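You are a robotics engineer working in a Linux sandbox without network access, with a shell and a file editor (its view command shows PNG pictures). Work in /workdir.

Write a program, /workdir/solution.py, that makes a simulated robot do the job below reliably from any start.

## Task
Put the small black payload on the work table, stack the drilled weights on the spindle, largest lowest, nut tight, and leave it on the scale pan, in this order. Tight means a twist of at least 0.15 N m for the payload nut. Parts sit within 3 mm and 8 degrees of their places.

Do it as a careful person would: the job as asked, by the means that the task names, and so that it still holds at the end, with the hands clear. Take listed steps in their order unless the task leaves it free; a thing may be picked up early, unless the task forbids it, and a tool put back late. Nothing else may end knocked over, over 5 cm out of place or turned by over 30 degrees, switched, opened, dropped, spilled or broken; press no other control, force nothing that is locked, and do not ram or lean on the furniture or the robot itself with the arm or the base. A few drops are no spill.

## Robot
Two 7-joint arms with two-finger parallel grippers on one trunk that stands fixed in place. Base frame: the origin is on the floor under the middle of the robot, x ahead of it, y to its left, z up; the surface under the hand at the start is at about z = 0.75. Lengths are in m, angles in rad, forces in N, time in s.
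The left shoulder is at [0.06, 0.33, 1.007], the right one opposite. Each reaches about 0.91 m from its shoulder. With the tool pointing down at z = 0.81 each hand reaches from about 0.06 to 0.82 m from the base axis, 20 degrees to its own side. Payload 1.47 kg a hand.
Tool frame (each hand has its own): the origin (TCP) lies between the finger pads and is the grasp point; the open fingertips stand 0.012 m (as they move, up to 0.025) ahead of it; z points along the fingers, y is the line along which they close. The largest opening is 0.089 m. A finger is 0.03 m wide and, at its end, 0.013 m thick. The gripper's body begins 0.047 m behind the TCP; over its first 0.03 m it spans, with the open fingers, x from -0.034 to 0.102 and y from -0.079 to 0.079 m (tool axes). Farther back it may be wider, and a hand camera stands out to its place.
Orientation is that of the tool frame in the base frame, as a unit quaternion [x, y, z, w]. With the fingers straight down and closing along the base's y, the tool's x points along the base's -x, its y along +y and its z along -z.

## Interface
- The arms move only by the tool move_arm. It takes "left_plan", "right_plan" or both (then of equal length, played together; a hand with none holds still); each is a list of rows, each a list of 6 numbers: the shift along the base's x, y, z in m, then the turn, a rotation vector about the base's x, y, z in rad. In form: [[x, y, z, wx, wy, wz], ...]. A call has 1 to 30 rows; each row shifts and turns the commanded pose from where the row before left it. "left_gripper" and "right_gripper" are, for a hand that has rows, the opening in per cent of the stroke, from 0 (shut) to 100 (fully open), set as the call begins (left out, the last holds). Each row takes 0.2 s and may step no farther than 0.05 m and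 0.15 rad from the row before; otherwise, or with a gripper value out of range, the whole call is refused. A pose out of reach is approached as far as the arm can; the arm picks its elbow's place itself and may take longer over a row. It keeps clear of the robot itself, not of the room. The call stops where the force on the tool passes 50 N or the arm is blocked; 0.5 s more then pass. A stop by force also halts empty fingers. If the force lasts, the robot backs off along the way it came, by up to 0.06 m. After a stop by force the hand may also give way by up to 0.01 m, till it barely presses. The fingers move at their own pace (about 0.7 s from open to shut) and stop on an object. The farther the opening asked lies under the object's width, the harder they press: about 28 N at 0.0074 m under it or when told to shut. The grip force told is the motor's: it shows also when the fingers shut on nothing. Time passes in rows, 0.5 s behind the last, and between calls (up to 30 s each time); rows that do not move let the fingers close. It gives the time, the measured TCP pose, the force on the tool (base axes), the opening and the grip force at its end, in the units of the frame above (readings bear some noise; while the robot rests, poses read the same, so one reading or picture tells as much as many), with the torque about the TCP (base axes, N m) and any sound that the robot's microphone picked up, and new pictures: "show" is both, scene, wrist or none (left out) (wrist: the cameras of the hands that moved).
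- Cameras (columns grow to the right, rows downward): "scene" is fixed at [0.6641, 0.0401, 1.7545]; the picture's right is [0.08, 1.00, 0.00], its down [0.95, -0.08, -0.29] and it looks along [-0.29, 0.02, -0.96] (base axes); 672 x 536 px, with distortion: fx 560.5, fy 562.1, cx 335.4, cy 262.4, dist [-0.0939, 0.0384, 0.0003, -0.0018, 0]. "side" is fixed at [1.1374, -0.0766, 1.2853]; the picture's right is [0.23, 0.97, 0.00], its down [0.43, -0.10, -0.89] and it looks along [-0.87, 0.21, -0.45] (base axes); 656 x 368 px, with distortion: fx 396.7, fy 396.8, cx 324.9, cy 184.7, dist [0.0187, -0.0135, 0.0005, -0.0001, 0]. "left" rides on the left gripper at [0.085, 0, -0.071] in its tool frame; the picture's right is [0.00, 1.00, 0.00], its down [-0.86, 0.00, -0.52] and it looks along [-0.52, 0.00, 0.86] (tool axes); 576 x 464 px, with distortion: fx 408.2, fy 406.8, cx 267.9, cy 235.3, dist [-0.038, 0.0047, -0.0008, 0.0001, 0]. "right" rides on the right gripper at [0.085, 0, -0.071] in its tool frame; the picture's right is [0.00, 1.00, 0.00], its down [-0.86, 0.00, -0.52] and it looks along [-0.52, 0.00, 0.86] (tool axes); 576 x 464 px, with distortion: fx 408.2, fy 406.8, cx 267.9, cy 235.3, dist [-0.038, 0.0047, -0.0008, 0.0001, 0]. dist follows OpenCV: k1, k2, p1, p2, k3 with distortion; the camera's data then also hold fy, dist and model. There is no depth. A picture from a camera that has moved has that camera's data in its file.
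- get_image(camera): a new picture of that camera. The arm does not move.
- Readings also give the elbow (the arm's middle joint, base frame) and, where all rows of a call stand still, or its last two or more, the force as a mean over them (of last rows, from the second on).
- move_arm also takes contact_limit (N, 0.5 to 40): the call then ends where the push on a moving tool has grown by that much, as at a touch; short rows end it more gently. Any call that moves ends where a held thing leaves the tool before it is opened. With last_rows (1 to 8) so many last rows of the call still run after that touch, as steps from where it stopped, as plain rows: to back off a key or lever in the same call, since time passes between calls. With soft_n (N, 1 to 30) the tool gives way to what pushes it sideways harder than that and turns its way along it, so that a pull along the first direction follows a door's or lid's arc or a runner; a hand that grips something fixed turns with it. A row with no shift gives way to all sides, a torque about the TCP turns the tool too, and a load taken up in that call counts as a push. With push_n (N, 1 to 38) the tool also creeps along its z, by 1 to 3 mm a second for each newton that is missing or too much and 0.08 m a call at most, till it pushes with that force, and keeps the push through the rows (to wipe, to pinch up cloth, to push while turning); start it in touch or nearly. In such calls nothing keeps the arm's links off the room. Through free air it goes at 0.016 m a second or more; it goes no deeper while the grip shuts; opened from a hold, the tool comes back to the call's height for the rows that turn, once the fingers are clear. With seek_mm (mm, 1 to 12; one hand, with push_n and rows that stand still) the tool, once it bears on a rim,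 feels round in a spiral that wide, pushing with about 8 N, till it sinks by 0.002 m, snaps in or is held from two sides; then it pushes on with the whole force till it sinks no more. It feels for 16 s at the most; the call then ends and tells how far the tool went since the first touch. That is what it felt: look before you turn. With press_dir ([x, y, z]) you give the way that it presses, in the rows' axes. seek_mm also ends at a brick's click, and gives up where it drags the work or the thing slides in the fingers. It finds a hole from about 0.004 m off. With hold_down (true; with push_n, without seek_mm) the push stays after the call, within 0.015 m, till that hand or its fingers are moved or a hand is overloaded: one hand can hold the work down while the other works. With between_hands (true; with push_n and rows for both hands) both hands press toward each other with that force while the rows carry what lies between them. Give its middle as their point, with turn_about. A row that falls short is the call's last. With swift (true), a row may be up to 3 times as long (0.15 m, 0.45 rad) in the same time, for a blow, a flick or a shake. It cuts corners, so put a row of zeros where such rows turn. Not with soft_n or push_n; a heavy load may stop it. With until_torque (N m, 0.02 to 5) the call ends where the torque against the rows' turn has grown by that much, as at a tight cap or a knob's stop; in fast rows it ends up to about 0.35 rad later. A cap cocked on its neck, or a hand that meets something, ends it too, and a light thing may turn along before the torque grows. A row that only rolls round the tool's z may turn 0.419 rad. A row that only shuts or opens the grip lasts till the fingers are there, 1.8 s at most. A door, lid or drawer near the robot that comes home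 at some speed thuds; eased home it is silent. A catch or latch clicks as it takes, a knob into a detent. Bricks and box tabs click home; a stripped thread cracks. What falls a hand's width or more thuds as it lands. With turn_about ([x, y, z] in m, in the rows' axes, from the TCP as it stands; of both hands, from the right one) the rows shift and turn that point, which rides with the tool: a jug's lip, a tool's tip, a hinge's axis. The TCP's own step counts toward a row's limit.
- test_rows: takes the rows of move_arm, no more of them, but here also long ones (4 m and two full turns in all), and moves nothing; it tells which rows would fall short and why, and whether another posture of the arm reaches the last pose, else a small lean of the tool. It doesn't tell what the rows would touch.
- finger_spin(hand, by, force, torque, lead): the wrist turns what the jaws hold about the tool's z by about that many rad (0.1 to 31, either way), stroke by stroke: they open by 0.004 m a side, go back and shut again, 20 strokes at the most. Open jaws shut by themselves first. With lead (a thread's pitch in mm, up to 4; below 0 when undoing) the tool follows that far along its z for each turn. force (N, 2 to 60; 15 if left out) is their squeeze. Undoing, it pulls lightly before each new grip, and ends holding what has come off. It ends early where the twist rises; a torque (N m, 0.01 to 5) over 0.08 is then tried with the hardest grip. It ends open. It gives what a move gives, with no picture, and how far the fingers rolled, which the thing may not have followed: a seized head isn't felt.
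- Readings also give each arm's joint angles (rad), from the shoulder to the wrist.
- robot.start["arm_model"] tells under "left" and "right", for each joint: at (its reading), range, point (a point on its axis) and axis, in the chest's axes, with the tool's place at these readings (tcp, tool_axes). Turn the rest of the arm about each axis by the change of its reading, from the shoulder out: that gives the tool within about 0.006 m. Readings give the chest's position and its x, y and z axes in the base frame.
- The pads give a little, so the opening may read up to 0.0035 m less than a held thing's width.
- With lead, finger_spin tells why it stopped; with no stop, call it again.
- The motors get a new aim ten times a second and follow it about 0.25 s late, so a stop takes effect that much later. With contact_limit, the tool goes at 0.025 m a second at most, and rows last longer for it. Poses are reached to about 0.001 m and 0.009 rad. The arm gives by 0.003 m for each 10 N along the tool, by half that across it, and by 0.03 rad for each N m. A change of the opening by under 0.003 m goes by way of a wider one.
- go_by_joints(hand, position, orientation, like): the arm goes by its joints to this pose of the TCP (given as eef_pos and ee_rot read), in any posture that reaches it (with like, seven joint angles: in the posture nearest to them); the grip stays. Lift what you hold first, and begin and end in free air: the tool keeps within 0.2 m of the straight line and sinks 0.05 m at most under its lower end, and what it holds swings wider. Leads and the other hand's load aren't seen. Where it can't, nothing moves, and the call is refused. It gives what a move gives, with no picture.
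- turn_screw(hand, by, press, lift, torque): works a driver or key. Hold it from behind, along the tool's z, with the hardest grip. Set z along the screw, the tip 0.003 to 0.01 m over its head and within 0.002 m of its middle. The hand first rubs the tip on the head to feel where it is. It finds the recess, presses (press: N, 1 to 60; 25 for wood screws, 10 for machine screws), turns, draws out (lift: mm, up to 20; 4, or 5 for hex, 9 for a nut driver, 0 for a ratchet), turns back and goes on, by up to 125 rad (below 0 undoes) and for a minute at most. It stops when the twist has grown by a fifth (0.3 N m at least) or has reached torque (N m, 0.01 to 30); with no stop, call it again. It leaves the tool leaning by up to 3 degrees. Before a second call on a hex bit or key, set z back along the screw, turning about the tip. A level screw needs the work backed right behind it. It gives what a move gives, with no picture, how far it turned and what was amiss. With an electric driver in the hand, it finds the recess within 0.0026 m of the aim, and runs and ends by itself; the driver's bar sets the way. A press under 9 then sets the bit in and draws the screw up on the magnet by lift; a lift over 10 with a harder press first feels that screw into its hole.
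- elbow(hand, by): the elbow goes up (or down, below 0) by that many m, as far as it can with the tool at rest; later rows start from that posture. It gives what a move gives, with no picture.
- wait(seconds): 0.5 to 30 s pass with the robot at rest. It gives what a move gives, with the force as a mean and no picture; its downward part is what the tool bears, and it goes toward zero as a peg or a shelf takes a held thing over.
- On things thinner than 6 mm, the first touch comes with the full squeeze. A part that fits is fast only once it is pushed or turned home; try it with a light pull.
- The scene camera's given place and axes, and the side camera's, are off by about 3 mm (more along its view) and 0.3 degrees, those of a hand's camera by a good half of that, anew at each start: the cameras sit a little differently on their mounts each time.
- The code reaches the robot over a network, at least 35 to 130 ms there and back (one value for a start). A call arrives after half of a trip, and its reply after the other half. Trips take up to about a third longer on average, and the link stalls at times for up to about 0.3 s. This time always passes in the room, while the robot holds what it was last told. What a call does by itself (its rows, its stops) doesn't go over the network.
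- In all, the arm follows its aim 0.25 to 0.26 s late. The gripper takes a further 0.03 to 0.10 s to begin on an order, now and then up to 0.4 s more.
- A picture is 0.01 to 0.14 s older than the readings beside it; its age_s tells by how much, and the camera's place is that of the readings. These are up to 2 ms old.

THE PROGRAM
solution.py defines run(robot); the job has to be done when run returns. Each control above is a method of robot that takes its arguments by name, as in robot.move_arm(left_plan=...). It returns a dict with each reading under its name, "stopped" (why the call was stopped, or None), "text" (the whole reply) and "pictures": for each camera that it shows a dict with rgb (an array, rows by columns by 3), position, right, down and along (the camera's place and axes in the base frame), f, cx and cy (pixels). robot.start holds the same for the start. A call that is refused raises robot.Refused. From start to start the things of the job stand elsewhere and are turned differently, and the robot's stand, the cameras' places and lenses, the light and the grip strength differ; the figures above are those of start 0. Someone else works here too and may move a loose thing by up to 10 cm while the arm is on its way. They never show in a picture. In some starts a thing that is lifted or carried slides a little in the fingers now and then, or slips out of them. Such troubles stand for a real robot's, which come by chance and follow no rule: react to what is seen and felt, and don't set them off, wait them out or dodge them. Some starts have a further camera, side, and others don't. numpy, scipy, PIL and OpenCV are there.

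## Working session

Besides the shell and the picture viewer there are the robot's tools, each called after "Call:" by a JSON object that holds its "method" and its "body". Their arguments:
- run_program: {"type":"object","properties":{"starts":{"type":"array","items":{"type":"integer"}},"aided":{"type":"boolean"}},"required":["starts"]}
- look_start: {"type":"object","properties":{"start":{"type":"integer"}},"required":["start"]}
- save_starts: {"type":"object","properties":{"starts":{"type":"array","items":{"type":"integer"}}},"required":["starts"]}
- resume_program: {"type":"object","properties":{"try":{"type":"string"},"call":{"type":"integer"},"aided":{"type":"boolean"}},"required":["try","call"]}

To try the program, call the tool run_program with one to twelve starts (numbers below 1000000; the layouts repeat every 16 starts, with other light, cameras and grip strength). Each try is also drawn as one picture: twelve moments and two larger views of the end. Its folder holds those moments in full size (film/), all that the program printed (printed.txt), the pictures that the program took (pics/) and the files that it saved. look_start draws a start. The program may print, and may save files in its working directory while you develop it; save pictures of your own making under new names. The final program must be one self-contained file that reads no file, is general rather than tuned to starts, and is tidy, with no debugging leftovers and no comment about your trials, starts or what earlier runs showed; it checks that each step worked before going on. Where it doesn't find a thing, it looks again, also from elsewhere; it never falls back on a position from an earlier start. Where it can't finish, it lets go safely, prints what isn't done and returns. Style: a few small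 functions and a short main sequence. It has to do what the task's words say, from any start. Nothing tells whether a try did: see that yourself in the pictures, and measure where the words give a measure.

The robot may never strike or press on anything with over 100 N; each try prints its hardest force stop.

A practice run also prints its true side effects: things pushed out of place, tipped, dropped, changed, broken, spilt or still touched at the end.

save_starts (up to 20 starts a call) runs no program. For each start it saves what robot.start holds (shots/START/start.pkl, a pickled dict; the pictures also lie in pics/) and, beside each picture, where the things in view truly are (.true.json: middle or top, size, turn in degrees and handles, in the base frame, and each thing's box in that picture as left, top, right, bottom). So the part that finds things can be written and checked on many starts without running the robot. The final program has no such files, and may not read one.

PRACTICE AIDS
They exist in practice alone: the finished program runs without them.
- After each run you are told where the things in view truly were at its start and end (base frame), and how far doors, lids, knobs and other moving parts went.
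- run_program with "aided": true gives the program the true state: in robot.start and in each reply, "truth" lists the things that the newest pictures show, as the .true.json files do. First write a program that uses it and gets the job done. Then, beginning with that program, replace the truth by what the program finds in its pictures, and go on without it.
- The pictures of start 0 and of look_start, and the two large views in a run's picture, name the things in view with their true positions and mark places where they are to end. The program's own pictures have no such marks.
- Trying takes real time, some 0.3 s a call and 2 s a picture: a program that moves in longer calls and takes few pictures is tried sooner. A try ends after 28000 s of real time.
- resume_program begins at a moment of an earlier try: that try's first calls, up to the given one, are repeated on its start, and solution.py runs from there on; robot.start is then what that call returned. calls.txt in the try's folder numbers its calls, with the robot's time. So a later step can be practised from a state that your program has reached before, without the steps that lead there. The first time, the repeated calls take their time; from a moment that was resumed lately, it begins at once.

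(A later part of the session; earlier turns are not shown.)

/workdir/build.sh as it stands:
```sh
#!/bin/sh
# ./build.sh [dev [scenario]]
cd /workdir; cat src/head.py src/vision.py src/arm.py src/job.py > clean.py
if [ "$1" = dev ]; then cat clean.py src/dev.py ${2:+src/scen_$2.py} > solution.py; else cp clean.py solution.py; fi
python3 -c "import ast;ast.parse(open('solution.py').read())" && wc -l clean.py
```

```bash
cd /workdir && cat src/job.py
```

```text
def first(options, complaint):
    for option in options:
        return option
    raise Trouble(complaint)


class Bench:
    """The two arms, and what is known of the things on the table."""

    def __init__(self, robot):
        self.robot = robot
        self.right, self.left = self.arms = Arm(robot, "right"), Arm(robot, "left")
        self.table, self.pan_spot, self.places, self.missed, self.spoiled = None, None, {}, set(), []

    def use(self, arm):
        for other in self.arms:
            if other is not arm:
                other.park()
        arm.rise(HOVER)
        return arm

    def surveys(self):
        """More and more pictures of the table, from new places each time."""
        views = []
        for shift in ([0, 0, 0], [0.05, 0.04, -0.04], [0.02, -0.06, -0.05]):
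            for arm in self.arms:
                for pose in (shifted(pose, shift) for pose in LOOKOUTS[arm.side]):
                    if arm.reaches(pose):
                        self.use(arm).travel(pose)
                        views.append(arm.look())
            views.append(View(self.robot.get_image(camera="scene")["pictures"]["scene"]))
            yield views

    def spot(self, views, part):
        """Find the part on the table or on the pan, and note its place. One that was lost may have fallen over."""
        def allowed(seen):
            taken = (seen.lean or part in (STACK, BOLTED)) and self.room(seen.foot + 0.01 * UP, part) < -0.005
            return self.table.on_scale(seen.foot) == (seen.foot[2] > CLUTTER_TOP) and not taken

        lost = part in self.missed | self.left.dropped | self.right.dropped
        seen = find(views, part, [TABLE, PAN], allowed, lost and part in (PAYLOAD, *SEATS))
        if seen:
            self.places[part] = seen
        return seen

    def spot_again(self, view, part):
        self.places.pop(part, None)
        return self.spot([view], part)

    def locate(self, part):
        for views in [] if part in self.places else self.surveys():
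            if self.spot(views, part):
                break
            self.missed.add(part)
        if part not in self.places:
            raise Trouble(f"the {part.name} is nowhere to be seen")
        return self.places[part]

    def room(self, points, but=None):
        """How far, sideways, each point is from anything that stands as high as it."""
        things = [(top, distance[self.table.cell(points)]) for top, distance in self.table.levels]
        things += [(seen.foot[2] + max(part.height, part.top), apart(points, seen.foot) - 1.15 * part.radius)
                   for part, seen in self.places.items() if part is not but]
        return np.min([np.where(points[..., 2] < top + 0.005, gap, 1) for top, gap in things], 0)

    def free_room(self, feet, but=None):
        return np.minimum(self.room(feet, but), self.table.inside[self.table.cell(feet)])

    def hand_room(self, pose, opening, but=None):
        return self.room(pose.position + hand_outline(opening) @ orientation(pose).T, but).min()

    def ranked(self, options, part, but):
        """Of the (arm, pose, cost) options, those within reach: roomy, easy and not yet failed ones first."""
        def merit(option):
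            arm, pose, cost = option
            room = self.hand_room(pose, arm.opening(part), but)
            failed = sum(apart(at, pose.position) < 0.04 and np.cos(yaw - pose.yaw) > 0.7 for at, yaw in self.spoiled)
            ease = 0.001 * np.cos(pose.yaw - arm.yaw) - 0.002 * arm.parked
            return min(room, 0.012) - cost + ease - 0.015 * failed / (failed + 1)

        options = sorted(options, key=merit, reverse=True)
        return ((arm, pose) for arm, pose, _ in options if arm.reaches(pose, hover_over(pose)))

    def grip_for(self, part):
        """The best arm and pose to grip the part, or to stand behind it if it lies on its side."""
        seen = self.locate(part)
        foot, target, step = seen.foot, part, 60 if part.hexagon else 20
        if 0 < seen.lean < 2:
            foot, step = foot + (part.top + 0.028) * unit(seen.yaw), 90
            target = part._replace(grip_width=0, grip_height=1.55 * part.radius)
        options = [(arm, grip_pose(target, foot + aside * unit(yaw), yaw, tilt),
                    max(0.025 * tilt, -0.04 * tilt) + 0.7 * abs(aside))
                   for arm in self.arms for tilt in (LOW_TILTS if seen.lean > 2 else TILTS)
                   for aside in (0, 0.006, -0.006) for yaw in seen.yaw + np.radians(np.arange(0, 360, step))]
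        return first(self.ranked(options, target, part), f"no way to get at the {part.name}")

    def drop_poses(self, arm, foot, but=None):
        """Poses that bring the held part's foot to that place."""
        poses = [Pose(foot, yaw, arm.held.tilt) for yaw in arm.yaw + np.radians(np.arange(0, 360, 20))]
        options = [(arm, shifted(pose, -orientation(pose) @ arm.held.offset), 0) for pose in poses]
        return (pose for _, pose in self.ranked(options, arm.held.part, but))

    def table_poses(self, arm, merit):
        """Poses that put the held part on the table, the places of the highest merit first."""
        feet = self.table.points[::2, ::2].reshape(-1, 3)
        feet = feet[abs(apart(feet, arm.shoulder) - 0.52) < 0.2 + 0.1 * abs(arm.held.tilt)]
        for foot in feet[np.argsort(0.03 * apart(feet, arm.position) - merit(feet))][:600]:
            yield from self.drop_poses(arm, foot)

    def open_ground(self, feet):
        return self.free_room(feet).clip(max=0.06)

    def skim(self, arm, goal):
        """Feel the way toward the goal, as far as the held part can go close over what it stood on."""
        rim = arm.held_foot() + 1.15 * arm.held.part.radius * unit(np.arange(8) * np.pi / 4)
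        points = np.r_[arm.position + hand_outline(arm.width) @ arm.rotation.T, rim]
        shifts = np.linspace(0, 1, 25)[:, None] * (goal.position - arm.position) * [1, 1, 0]
        ends = [np.zeros(3)]
        for lift in (0.015, 0.03, 0.045):
            ends += takewhile(lambda shift: self.room(points + shift).min() > 0.008
                              and arm.reaches(Pose(arm.position + shift, arm.yaw, arm.tilt)), shifts + lift * UP)
        end = arm.aim[0] + max(ends, key=lambda shift: np.hypot(*shift[:2]) - shift[2])
        arm.rise(end[2])
        arm.feel_to(end, limit=8, step=0.01)

    def carry(self, arm, goal, level):
        """Take the held part to a place over the goal: low at first, then at that level round the taller things."""
        self.skim(arm, goal)
        start, z = arm.position, level + arm.position[2] - arm.held_foot()[2]
        arm.rise(z)
        if apart(start, goal.position) > 0.08:
            vias = self.table.points[::4, ::4].reshape(-1, 3)
            share = np.linspace(0.2, 1, 12)[:, None, None]
            ways = np.concatenate([end + share * (vias - end) for end in (start, goal.position)])
            ways[..., 2] = level - 0.005
            room = np.minimum(self.room(ways), self.table.inside[self.table.cell(ways)] + 0.02)
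            detour = np.hypot(apart(vias, start), apart(vias, goal.position))
            best = vias[np.argsort(0.1 * detour - np.minimum(room.min(0), 0.06))[:200]]
            poses = (Pose(np.r_[via[:2], z], yaw, goal.tilt) for via in best for yaw in (arm.yaw, goal.yaw))
            arm.travel(first((pose for pose in poses if arm.reaches(pose)), "no way to carry it"))
        arm.travel(at_height(goal, z))


def approach(bench, part):
    """Bring an open hand over the part, looking again until the part stays where it was expected."""
    looked = None
    for _ in range(7):
        arm, pose = bench.grip_for(part)
        if arm is looked and apart(pose.position, arm.position) < 0.012 and np.cos(pose.yaw - arm.yaw) > 0.98:
            return arm, pose
        bench.use(arm).travel(hover_over(pose))
        arm.fingers(arm.opening(part))
        view = arm.look()
        looked = arm if bench.spot_again(view, part) else bench.spoiled.append((arm.position, arm.yaw))
        for other in SEATS.keys() & bench.places.keys() - {part}:
            bench.spot([view], other)
    raise Trouble(f"the {part.name} is not where it was seen")


def lower_round(arm, part, pose):
    arm.move(np.r_[pose.position[:2], arm.aim[0][2]], orientation(pose))
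    if arm.feel_to(pose.position):
        raise Trouble(f"the hand touched something on its way to the {part.name}")


def take_hold(bench, arm, part, tilt):
    """Shut the fingers on the part, and note how it sits in them."""
    foot = bench.places[part].foot
    if not arm.grips(part.grip_width):
        raise Trouble(f"the fingers missed the {part.name}")
    if part in SEATS and not bench.places[part].lean:
        foot = fit_hole(arm.look(), part, foot, 0.004)
        if foot is None:
            raise Trouble(f"the {part.name} sits badly in the fingers")
    arm.held = Hold(part, arm.rotation.T @ (foot - arm.position), tilt)
    del bench.places[part]


def tip_upright(bench, arm, part, pose):
    """Push a lying part over on to its base, with shut fingers that follow the upper edge of its top."""
    back, height = -unit(bench.places[part].yaw), 1.55 * part.radius
    arm.fingers(0)
    lower_round(arm, part, pose)
    arc = part.top * back + (np.hypot(part.top, height) - height) * UP
    for shift in (0.015 * back, arc, 0.008 * back):
        arm.feel_to(arm.aim[0] + shift, limit=8, step=0.003)
    arm.rise(HOVER)
    bench.spot_again(arm.look(), part)


def lay_on_side(bench, arm, part, pose):
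    """Give a part that is upside down a quarter turn, at a place where the hand has room to lean back."""
    def leaning(pose):
        return pose._replace(tilt=pose.tilt + QUARTER_TURN)

    lower_round(arm, part, pose)
    take_hold(bench, arm, part, pose.tilt)
    pose = first((pose for pose in bench.table_poses(arm, bench.open_ground)
                  if np.cos(pose.yaw - arm.bearing(pose.position)) < -0.6 and arm.reaches(leaning(pose))
                  and min(bench.hand_room(p, arm.opening(part)) for p in (pose, leaning(pose))) > 0.005),
                 f"no room to turn the {part.name} over")
    bench.carry(arm, pose, CLUTTER_TOP + 0.015)
    arm.move(pose.position + 0.035 * UP, orientation(leaning(pose)))
    arm.let_go()
    arm.move(arm.aim[0], orientation(pose._replace(tilt=0)))
    bench.spot_again(arm.look(), part)


def pick(bench, part):
    """Grip the part, after setting it upright if it has fallen over."""
    for _ in range(6):
        arm, pose = approach(bench, part)
        lean = bench.places[part].lean
        if not lean:
            lower_round(arm, part, pose)
            take_hold(bench, arm, part, pose.tilt)
            return arm
        (lay_on_side if lean > 2 else tip_upright)(bench, arm, part, pose)
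    raise Trouble(f"the {part.name} will not stand upright")


def sight_hold(arm, view):
    """The held part's foot in the tool's axes. A hole that has moved in the picture has mostly slid down."""
    part, foot = arm.held.part, arm.held_foot()
    seen = fit_hole(view, part, foot, 0.006)
    if seen is None:
        raise Trouble(f"the {part.name} has shifted in the fingers")
    ray = seen + part.top * UP - view.eye
    slope = apart(seen, view.eye) / -ray[2]
    sunk = max(0, apart(foot, view.eye) - apart(seen, view.eye)) * slope / (slope ** 2 + 0.05)
    return arm.rotation.T @ (seen - sunk * ray / ray[2] - arm.position)


def set_down(bench, arm, level):
    """Lower the held part until it stands, let go of it, and see that it stays."""
    part = arm.held.part
    touched = arm.feel_to(arm.aim[0] + (level - 0.012 - arm.held_foot()[2]) * UP, limit=6)
    foot = arm.held_foot()
    if not touched or foot[2] > level + 0.012:
        raise Trouble(f"the {part.name} found no place to stand")
    arm.release()
    seen = bench.spot_again(arm.look(), part)
    if not seen or seen.lean or apart(seen.foot, foot) > 0.02:
        raise Trouble(f"the {part.name} does not stand where it was put")


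def put_on_table(bench, arm, merit):
    pose = first(bench.table_poses(arm, merit), f"no place for the {arm.held.part.name}")
    bench.carry(arm, pose, max(arm.held_foot()[2] + 0.015, CLUTTER_TOP + 0.015))
    set_down(bench, arm, TABLE)


def working_room(bench, feet):
    """The least margin that the spindle would have there, for both arms and a hand that turns over it."""
    margins = [bench.free_room(feet, SPINDLE) - 0.045,
               bench.room(feet + (PAN - 0.01 - TABLE) * UP, PAYLOAD) - 0.06,
               bench.room(feet + (PAN + 0.03 - TABLE) * UP, PAYLOAD) - 0.105]
    return np.min(margins + [0.155 - abs(apart(feet, arm.shoulder) - 0.505) for arm in bench.arms], 0)


def work_spot(bench):
    """The spindle's own place if there is room enough round it, else a better one."""
    foot = bench.locate(SPINDLE).foot
    feet = np.r_[[foot], bench.table.points.reshape(-1, 3)]
    merit = np.minimum(working_room(bench, feet), 0.02) - 0.03 * apart(feet, foot)
    return foot if merit[0] > min(-0.005, merit.max() - 0.008) else feet[merit.argmax()]


def calibrate(bench, arm):
    """Find how the hand's camera sits on its mount, from views of the spindle's disc all round."""
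    views, pixels, foot = [], [], bench.locate(SPINDLE).foot
    bench.use(arm).fingers(FULL_OPENING)
    for turn, ahead, z in CALIBRATION_VIEWS:
        yaw = arm.bearing(foot) + np.pi + turn
        arm.travel(at_height(Pose(foot - ahead * unit(yaw), yaw, 0), z))
        view = arm.look()
        seen = bench.spot_again(view, SPINDLE)
        if seen and apart(seen.foot, foot) > 0.012:
            raise Trouble("the spindle is not where it was seen")
        if seen:
            views.append(view)
            pixels.append(view.project(seen.foot + SPINDLE.height * UP))
        if len(views) == 5:
            break
    else:
        raise Trouble("the spindle cannot be made out")

    def misfit(unknowns):
        middle = np.r_[unknowns[6:], TABLE + SPINDLE.height]
        shown = [view.correct(unknowns[:6]).project(middle) for view in views]
        return np.r_[np.ravel(np.subtract(shown, pixels)) / 0.25, unknowns[:3] / 0.002, unknowns[3:6] / 0.003]

    best = least_squares(misfit, np.r_[np.zeros(6), foot[:2]], x_scale=0.002)
    if abs(best.fun).max() > 5:
        raise Trouble("the views of the spindle do not agree")
    arm.mount_error, arm.calibrated = best.x[:6], True
    bench.places[SPINDLE] = seen._replace(foot=np.r_[best.x[6:], TABLE])


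def sight_rod(bench, arm, pose, base):
    """See the rod and the held part's hole in one picture. Gives the TCP's place with the part on the tip."""
    part, expected = arm.held.part, bench.places[base].foot
    height = ROD_TIP + 0.05 + arm.position[2] - arm.held_foot()[2]
    arm.move(np.r_[(expected + 0.03 * unit(pose.yaw))[:2], height], orientation(pose))
    view = arm.look()
    seen = bench.spot_again(view, base)
    if not seen or apart(seen.foot, expected) > 0.015:
        raise Trouble("the spindle is not where it was seen")
    rod = seen.foot if base is SPINDLE else fit_rod(view, seen.foot, SEATS[part])
    return np.r_[rod[:2], ROD_TIP] - orientation(pose) @ sight_hold(arm, view)


def enters(arm, on_tip, depth):
    """Lower the held part over the rod's tip. Tells whether it went down that far."""
    arm.move(on_tip + 0.018 * UP)
    arm.feel_to(on_tip - 0.008 * UP, limit=3, step=0.002)
    if on_tip[2] - 0.0024 < arm.position[2]:
        return False
    if depth > 0.012:
        arm.feel_to(on_tip - (depth + 0.003) * UP)
    return depth < 0.012 or arm.position[2] < on_tip[2] - 0.012


def look_around(bench):
    bench.right.park()
    for views in bench.surveys():
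        payload = find(views, PAYLOAD, [PAN])
        found = {part: find(views, part) for part in (SPINDLE, *SEATS)}
        if payload and all(found.values()):
            break
    if not payload:
        raise Trouble("the payload is nowhere to be seen")
    bench.places = {part: seen for part, seen in found.items() if seen}
    bench.table = Table(views + [View(bench.robot.start["pictures"]["scene"])], payload.foot, bench.places)
    bench.places[PAYLOAD], bench.pan_spot = payload, payload.foot
    bench.left.wall = max(bench.left.wall, bench.table.left_edge) + 0.005


def clear_pan(bench):
    seen = bench.locate(PAYLOAD)
    if seen.lean or bench.table.on_scale(seen.foot):
        spot = work_spot(bench)
        put_on_table(bench, pick(bench, PAYLOAD),
                     lambda feet: np.minimum(bench.free_room(feet), apart(feet, spot) - 0.04).clip(max=0.08))


def ready_spindle(bench):
    spot = work_spot(bench)
    if apart(spot, bench.places[SPINDLE].foot) > 0:
        put_on_table(bench, pick(bench, SPINDLE), lambda feet: -apart(feet, spot))
    for arm in sorted(bench.arms, key=lambda arm: arm.parked):
        if not arm.calibrated:
            calibrate(bench, arm)


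def slip_on(bench, part):
    """Pick the part up and let it down the rod."""
    base = SPINDLE if part is LARGE else STACK
    if base is SPINDLE:
        ready_spindle(bench)
    seat = np.r_[bench.locate(base).foot[:2], SEATS[part]]
    arm = pick(bench, part)
    pose = first(bench.drop_poses(arm, seat, base), "no way to reach the spindle")
    bench.carry(arm, pose, ROD_TIP + 0.03)
    for nudge in NUDGES @ unit(pose.yaw + np.array([0, np.pi / 2])):
        if enters(arm, sight_rod(bench, arm, pose, base) + nudge, ROD_TIP - SEATS[part]):
            arm.release()
            bench.places[STACK] = bench.places.pop(base)
            return
        arm.rise(arm.position[2] + 0.025)
    raise Trouble(f"the {part.name} would not go on the rod")


def reach_nut(bench, stack):
    """Put the left hand's open fingers round the nut of the stack, the wrist wound back."""
    arm = bench.left
    for turn in (0, -1.5, -3, 0, -4.5):
        foot = bench.locate(stack).foot
        pose = grip_pose(stack, foot, arm.bearing(foot) + WOUND, 0)
        bench.use(arm).travel(hover_over(pose._replace(yaw=pose.yaw + turn)))
        arm.fingers(arm.opening(stack))
        seen = bench.spot_again(arm.look(), stack)
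        if seen and np.linalg.norm(seen.foot - foot) < 0.01:
            pose = shifted(pose, seen.foot - foot)
            arm.travel(hover_over(pose))
            lower_round(arm, stack, pose)
            return pose
    raise Trouble("the stack is not where it was seen")


def turn_nut(bench):
    """Run the nut down, pressing the spindle to the table so that it stays behind."""
    arm, pose = bench.left, reach_nut(bench, STACK)
    for _ in range(STROKES):
        if not arm.grips(NUT.grip_width):
            raise Trouble("the fingers missed the nut")
        arm.spin(-STROKE, push_n=10)
        arm.fingers(arm.opening(STACK))
        arm.move(pose.position)
        arm.spin(STROKE)
        arm.travel(pose)
    bench.places[BOLTED] = bench.places.pop(STACK)


def lift_stack(bench):
    """Take the stack up by its nut, unless the left hand has it already."""
    arm = bench.left
    if not arm.held:
        reach_nut(bench, BOLTED)
        take_hold(bench, arm, BOLTED, 0)
        arm.held = arm.held._replace(offset=arm.held.offset * [0, 0, 1])
        arm.rise(arm.position[2] + 0.02)
        if arm.load < 2.5:
            arm.held = Hold(NUT, arm.held.offset - (SEATS[NUT] - TABLE) * UP, 0)
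            raise Trouble("the nut has not caught the thread")


def twist(arm):
    """Turn the nut till the twist between the two hands is ample or falls again. Gives the most that it was."""
    torques, most, wound = [0], 0, WOUND
    while wound > WOUND - STROKE and most < AMPLY_TIGHT and not (most > TIGHT_ENOUGH and torques[-1] < most - 0.04):
        step = 0.05 if max(torques[-3:]) > 0.06 else 0.2
        reply, wound = arm.spin(-step), wound - step
        torques.append((reply["left_wrist_torque"][2] - reply["right_wrist_torque"][2]) / 2)
        most = max(most, np.mean(torques[-2:]))
    return most


def tighten(bench):
    """Hold the lifted stack's disc with the right hand, and turn the nut against it with the left."""
    left, right = bench.left, bench.right
    if NUT in bench.places:
        slip_on(bench, NUT)
        turn_nut(bench)
    lift_stack(bench)
    bench.carry(left, Pose(MEETING, left.bearing(MEETING) + WOUND, 0), MEETING[2])
    hold, pose = left.held, Pose(left.aim[0], left.yaw, 0)
    grip = Pose(left.held_foot() + [0, -0.008, SPINDLE.height - 0.018], -np.pi / 2, np.pi / 2)
    right.travel(shifted(grip, [0, -0.1, 0.08]))
    right.fingers(0.066)
    right.move(grip.position + [0, -0.07, 0])
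    try:
        if right.feel_to(grip.position) or not right.grips(2 * SPINDLE.radius):
            raise Trouble("the right hand missed the disc")
        for _ in range(4):
            most = twist(left)
            if most > TIGHT_ENOUGH:
                return print(f"The nut is tight: {most:.2f} N m.")
            left.fingers(left.opening(BOLTED))
            left.spin((pose.yaw - left.yaw) % (2 * np.pi))
            left.travel(pose)
            left.fingers(0)
            left.held = hold
        raise Trouble("the nut does not get tight")
    finally:
        right.fingers(0.066)
        right.move(grip.position + [0, -0.07, 0])
        right.move(grip.position + [0, -0.1, 0.08])
        right.park()


def leave_on_pan(bench):
    arm = bench.left
    if arm.held or not bench.table.on_scale(bench.locate(BOLTED).foot):
        lift_stack(bench)
        bench.carry(arm, first(bench.drop_poses(arm, bench.pan_spot), "no way to reach the pan"), PAN + 0.06)
        set_down(bench, arm, PAN)


def free_hands(bench):
    """Put down what a hand holds, and take the hands up from the table."""
    for arm in bench.arms:
        if arm.held:
            put_on_table(bench, arm, bench.open_ground)
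        elif not arm.parked:
            arm.fingers(arm.width + 0.009)
            arm.rise(HOVER)


def succeeds(bench, name, step):
    try:
        step(bench)
        return True
    except Trouble as trouble:
        print(f"Could not {name}: {trouble}.")
        return False


def achieves(bench, name, step):
    """Try a step several times, with free hands after each failure."""
    for _ in range(7):
        if succeeds(bench, name, step):
            return True
        bench.spoiled += [(arm.position, arm.yaw) for arm in bench.arms]
        if not any(succeeds(bench, "free the hands", free_hands) for _ in range(3)):
            succeeds(bench, "let go", lambda bench: [arm.let_go() for arm in bench.arms if arm.held])
    return False


def run(robot):
    bench = Bench(robot)
    steps = [("look over the table", look_around), ("put the payload on the table", clear_pan),
             *((f"put the {part.name} on the spindle", partial(slip_on, part=part)) for part in SEATS),
             ("run the nut down", turn_nut), ("tighten the nut", tighten), ("leave the stack on the pan", leave_on_pan)]
    while steps and achieves(bench, *steps[0]):
        steps.pop(0)
    succeeds(bench, "take the hands away", lambda bench: [arm.park() for arm in bench.arms])
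    print("Not done: " + "; ".join(name for name, _ in steps) + "." if steps else "Done.")
```

```bash
cd /workdir && cat src/dev.py src/scen_lay.py src/scen_tip.py; cat ed.py tr.sh; ls
```

```text
# ---------------- dev harness ----------------
import pickle, time, traceback
_LOG = []; _TRUTH = {}; _TXT = []
_NAMES = {'large weight': 'large drilled weight', 'medium weight': 'medium drilled weight', 'small weight': 'small drilled weight', 'nut': 'payload nut', 'spindle': 'payload spindle', 'payload': 'small black payload', 'stack': 'payload spindle', 'bolted stack': 'payload spindle'}
def _say(*a):
    _TXT.append(' '.join(str(x) for x in a))
class _Spy:
    def __init__(s, robot): s._r = robot; s.start = robot.start; s.Refused = robot.Refused; s.n = 0; s.t = 0
    def __getattr__(s, name):
        def f(**kw):
            s.n += 1
            try: r = getattr(s._r, name)(**kw)
            except s._r.Refused as e:
                _say('REFUSED', name, e); raise
            s.t = r.get('time', s.t)
            t = r.get('truth'); t = t.get('things', t) if isinstance(t, dict) else t
            if t and r.get('pictures'): _TRUTH.update({x['name']: x for x in t})
            keep = {k: v for k, v in r.items() if k not in ('pictures', 'truth')}
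            _LOG.append(dict(n=s.n, name=name, kw=kw, r=keep, pics=r.get('pictures'), truth={x['name']: x for x in t or []} if r.get('pictures') else None))
            odd = [k for k in r if 'leant' in k or 'reach' in k or 'sound' in k or 'heard' in k]
            if odd or (r.get('stopped') and 'contact_limit' not in kw): _say('  !', s.n, name, r.get('stopped'), [(k, r[k]) for k in odd])
            return r
        return f
def _wrap(name, show):
    g = globals(); f = g[name]
    def w(*a, **k):
        try: out = f(*a, **k)
        except Trouble as e:
            _say(f'{_SPY.n} t{_SPY.t:.0f} {name} TROUBLE {e}'); raise
        try: _say(f'{_SPY.n} t{_SPY.t:.0f} {name}', show(out, *a, **k))
        except Exception as e: _say(name, 'showfail', repr(e))
        return out
    g[name] = w
def _mm(v): return np.round(np.array(v) * 1000, 1).tolist()
def _err(part, foot):
    t = _TRUTH.get(_NAMES.get(part.name))
    return (_mm(foot[:2] - t['centre'][:2]), _mm(foot[2] - t['foot_top_z'][0]), t['tilt']) if t else ''
def _note(kind, **k): _LOG.append(dict(name='note', kind=kind, n=_SPY.n, **k))
def _s_look(o, b):
    _note('table', table=dict(vars(b.table)), places={p.name: tuple(s) for p, s in b.places.items()})
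    return {p.name[:3]: (s.foot[:2].round(3).tolist(), round(float(s.score), 2)) for p, s in b.places.items()}, 'edge', round(b.table.left_edge, 3)
def _s_approach(o, b, part):
    arm, p = o
    room = b.room(p.position + hand_outline(arm.opening(part)) @ orientation(p).T, part).min()
    return part.name[:3], arm.side[0], p.position.round(3), 'yaw', round(np.degrees(p.yaw) % 360), 'tilt', round(np.degrees(p.tilt)), 'room', _mm(room), _err(part, b.places[part].foot), 'lean', round(np.degrees(b.places[part].lean)), round(b.places[part].score, 2)
def _s_hold(o, b, arm, part, tilt):
    _note('pick', part=part.name, side=arm.side, mount=arm.mount_error, foot=arm.held_foot(), tilt=tilt, cam=arm.mount)
    return part.name[:3], _mm(arm.held.offset), _err(part, arm.held_foot())
def _s_rod(tip, b, arm, pose, base):
    off = _LAST['off']; rod = tip + orientation(pose) @ off; foot = arm.position + arm.rotation @ off
    _note('rod', part=arm.held.part.name, side=arm.side, mount=arm.mount_error, foot=foot, rod=rod, tilt=pose.tilt, cam=arm.mount, hexagon=b.places[base].foot)
    return _err(SPINDLE, rod)[:1], 'hex', _mm((rod - b.places[base].foot)[:2]), 'slid', _mm(off - arm.held.offset), _err(arm.held.part, foot)
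_LAST = {}
_sh = sight_hold
def sight_hold(arm, view):
    _LAST['off'] = _sh(arm, view); return _LAST['off']
_wrap('look_around', _s_look); _wrap('approach', _s_approach); _wrap('take_hold', _s_hold); _wrap('sight_rod', _s_rod)
_wrap('put_on_table', lambda o, b, arm, m: arm.position.round(3))
_wrap('calibrate', lambda o, b, arm: (arm.side, _mm(arm.mount_error), _err(SPINDLE, b.places[SPINDLE].foot)[:1]))
_wrap('enters', lambda o, arm, tip, depth: (bool(o), _mm(arm.position - tip), _mm(depth)))
_wrap('reach_nut', lambda o, b, st: _err(SPINDLE, b.places[st].foot))
_wrap('tip_upright', lambda o, b, arm, part, pose: (part in b.places and round(b.places[part].lean, 1), _err(part, b.places[part].foot) if part in b.places else _TRUTH[_NAMES[part.name]]))
_wrap('lay_on_side', lambda o, b, arm, part, pose: (part in b.places and round(b.places[part].lean, 1), _TRUTH[_NAMES[part.name]]))
_wrap('twist', lambda o, arm: round(o, 3))
for _n in ('slip_on', 'turn_nut', 'tighten', 'leave_on_pan', 'free_hands', 'clear_pan'): _wrap(_n, lambda o, *a, **k: '')
_sk = Bench.skim
def _skim(b, arm, goal):
    p = arm.position; _sk(b, arm, goal); _say('   skim', round(1000 * apart(p, arm.position)), 'lift', round(1000 * (arm.position - p)[2]), 'left', round(1000 * apart(goal.position, arm.position)))
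Bench.skim = _skim
_run = run
def run(robot):
    global _SPY
    _SPY = _Spy(robot); t0 = time.process_time()
    try: _run(_SPY)
    except Exception: print(traceback.format_exc()[-900:])
    _say('cpu', round(time.process_time() - t0))
    open('trace.txt', 'w').write('\n'.join(_TXT).replace('np.float64', '').replace('array', '').replace("'", '').replace(', ', ',') + '\n')
    for e in _LOG:
        for p in (e.get('pics') or {}).values(): p['rgb'] = cv2.imencode('.png', p['rgb'])[1]
    pickle.dump(_LOG, open('log.pkl', 'wb'))


def _wrong_way(bench, part):
    seen = bench.places[part]
    bench.places[part] = seen._replace(foot=seen.foot + part.top * unit(seen.yaw), yaw=seen.yaw + np.pi)
    arm, pose = bench.grip_for(part)
    bench.use(arm).travel(hover_over(pose))
    tip_upright(bench, arm, part, pose)
def _lay(bench, part, invert):
    bench.missed.add(part)
    approach(bench, part)
    bench.places[part] = bench.places[part]._replace(lean=np.pi)
    arm, pose = bench.grip_for(part)
    bench.use(arm).travel(hover_over(pose)); arm.fingers(arm.opening(part))
    lay_on_side(bench, arm, part, pose)
    if invert and bench.locate(part).lean: _wrong_way(bench, part)
def _run(robot):
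    bench = Bench(robot)
    look_around(bench)
    clear_pan(bench)
    k = int(bench.pan_spot[0] * 1000)
    for j, part in enumerate((PAYLOAD, LARGE, MEDIUM, SMALL, NUT)):
        _say('=====', part.name)
        if not succeeds(bench, 'lay ' + part.name, lambda b: _lay(b, part, True)): succeeds(bench, 'free', free_hands)
        for _ in range(2):
            if succeeds(bench, 'right ' + part.name, lambda b: set_down(b, pick(b, part), TABLE)): break
            succeeds(bench, 'free', free_hands)
        _say('   end', _TRUTH[_NAMES[part.name]])


def _lay(bench, part):
    bench.missed.add(part)
    approach(bench, part)
    bench.places[part] = bench.places[part]._replace(lean=np.pi)
    arm, pose = bench.grip_for(part)
    bench.use(arm).travel(hover_over(pose)); arm.fingers(arm.opening(part))
    lay_on_side(bench, arm, part, pose)
def _run(robot):
    bench = Bench(robot)
    look_around(bench)
    clear_pan(bench)
    part = PAYLOAD; arm = bench.left
    for turn, height, rise, fwd in ((90, .036, .0165, .038), (0, .036, .0165, .038), (90, .030, .016, .034), (90, .026, .02, .034), (0, .030, .016, .034)):
        if not bench.locate(part).lean: _lay(bench, part)
        approach(bench, part); seen = bench.places[part]; back = -unit(seen.yaw)
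        poses = [grip_pose(part._replace(grip_width=0, grip_height=height), seen.foot - (.036 + .028) * back, seen.yaw + np.radians(turn + k), 0) for k in (0, 180)]
        pose = max([p for p in poses if arm.reaches(p)], key=lambda p: bench.room(p.position + hand_outline(0) @ orientation(p).T, part).min())
        bench.use(arm).travel(hover_over(pose)); arm.fingers(0); lower_round(arm, part, pose)
        out = []; c0 = None
        for shift in [0.015 * back] + [(fwd * back + rise * UP) / 5] * 5 + [0.008 * back]:
            arm.feel_to(arm.aim[0] + shift, limit=8, step=0.003); arm.look(); t = _TRUTH[_NAMES[part.name]]
            out.append((round(1000 * (np.array(t['centre']) - seen.foot) @ back), t['tilt']))
        print(turn, height, rise, fwd, out)
        arm.rise(HOVER); bench.spot_again(arm.look(), part)
def sub(f,a,b,n=1):
    s=open(f).read(); assert s.count(a)>=1,(f,a); assert n==0 or s.count(a)==n,(f,a,s.count(a)); open(f,'w').write(s.replace(a,b))
H,V,A,J,D='src/head.py','src/vision.py','src/arm.py','src/job.py','src/dev.py'
def between(f,a,b,new):
    s=open(f).read(); i=s.index(a); j=s.index(b,i) if b else len(s); open(f,'w').write(s[:i]+new+s[j:])
#!/bin/sh
# tr.sh RUN [from] [count]
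sed 's/name: [a-z ]*,//; s/size: [^]]*],//; s/,foot_top_z: [^]]*]//; s/TROUBLE/!!/' runs/$1/trace.txt | tail -n +${2:-2} | head -${3:-70} | grep -v "free_hands $" | cut -c1-150
base.py
build.sh
cal.py
clean.py
cmd_.py
data.py
drops.py
ed.py
exp1.py
held.py
holes.py
kin.py
lg.py
mont.py
pics
runs
shots
solution.py
src
src_v1
src_v2
start0
t1.py
t_arm.py
t_col.py
t_cov.py
t_fall.py
t_find.py
t_fit.py
t_map.py
t_taper.py
t_taper2.py
tr.sh
truth.py
viz
```

```bash
cd /workdir && ./build.sh dev
```

```text
1024 clean.py
```

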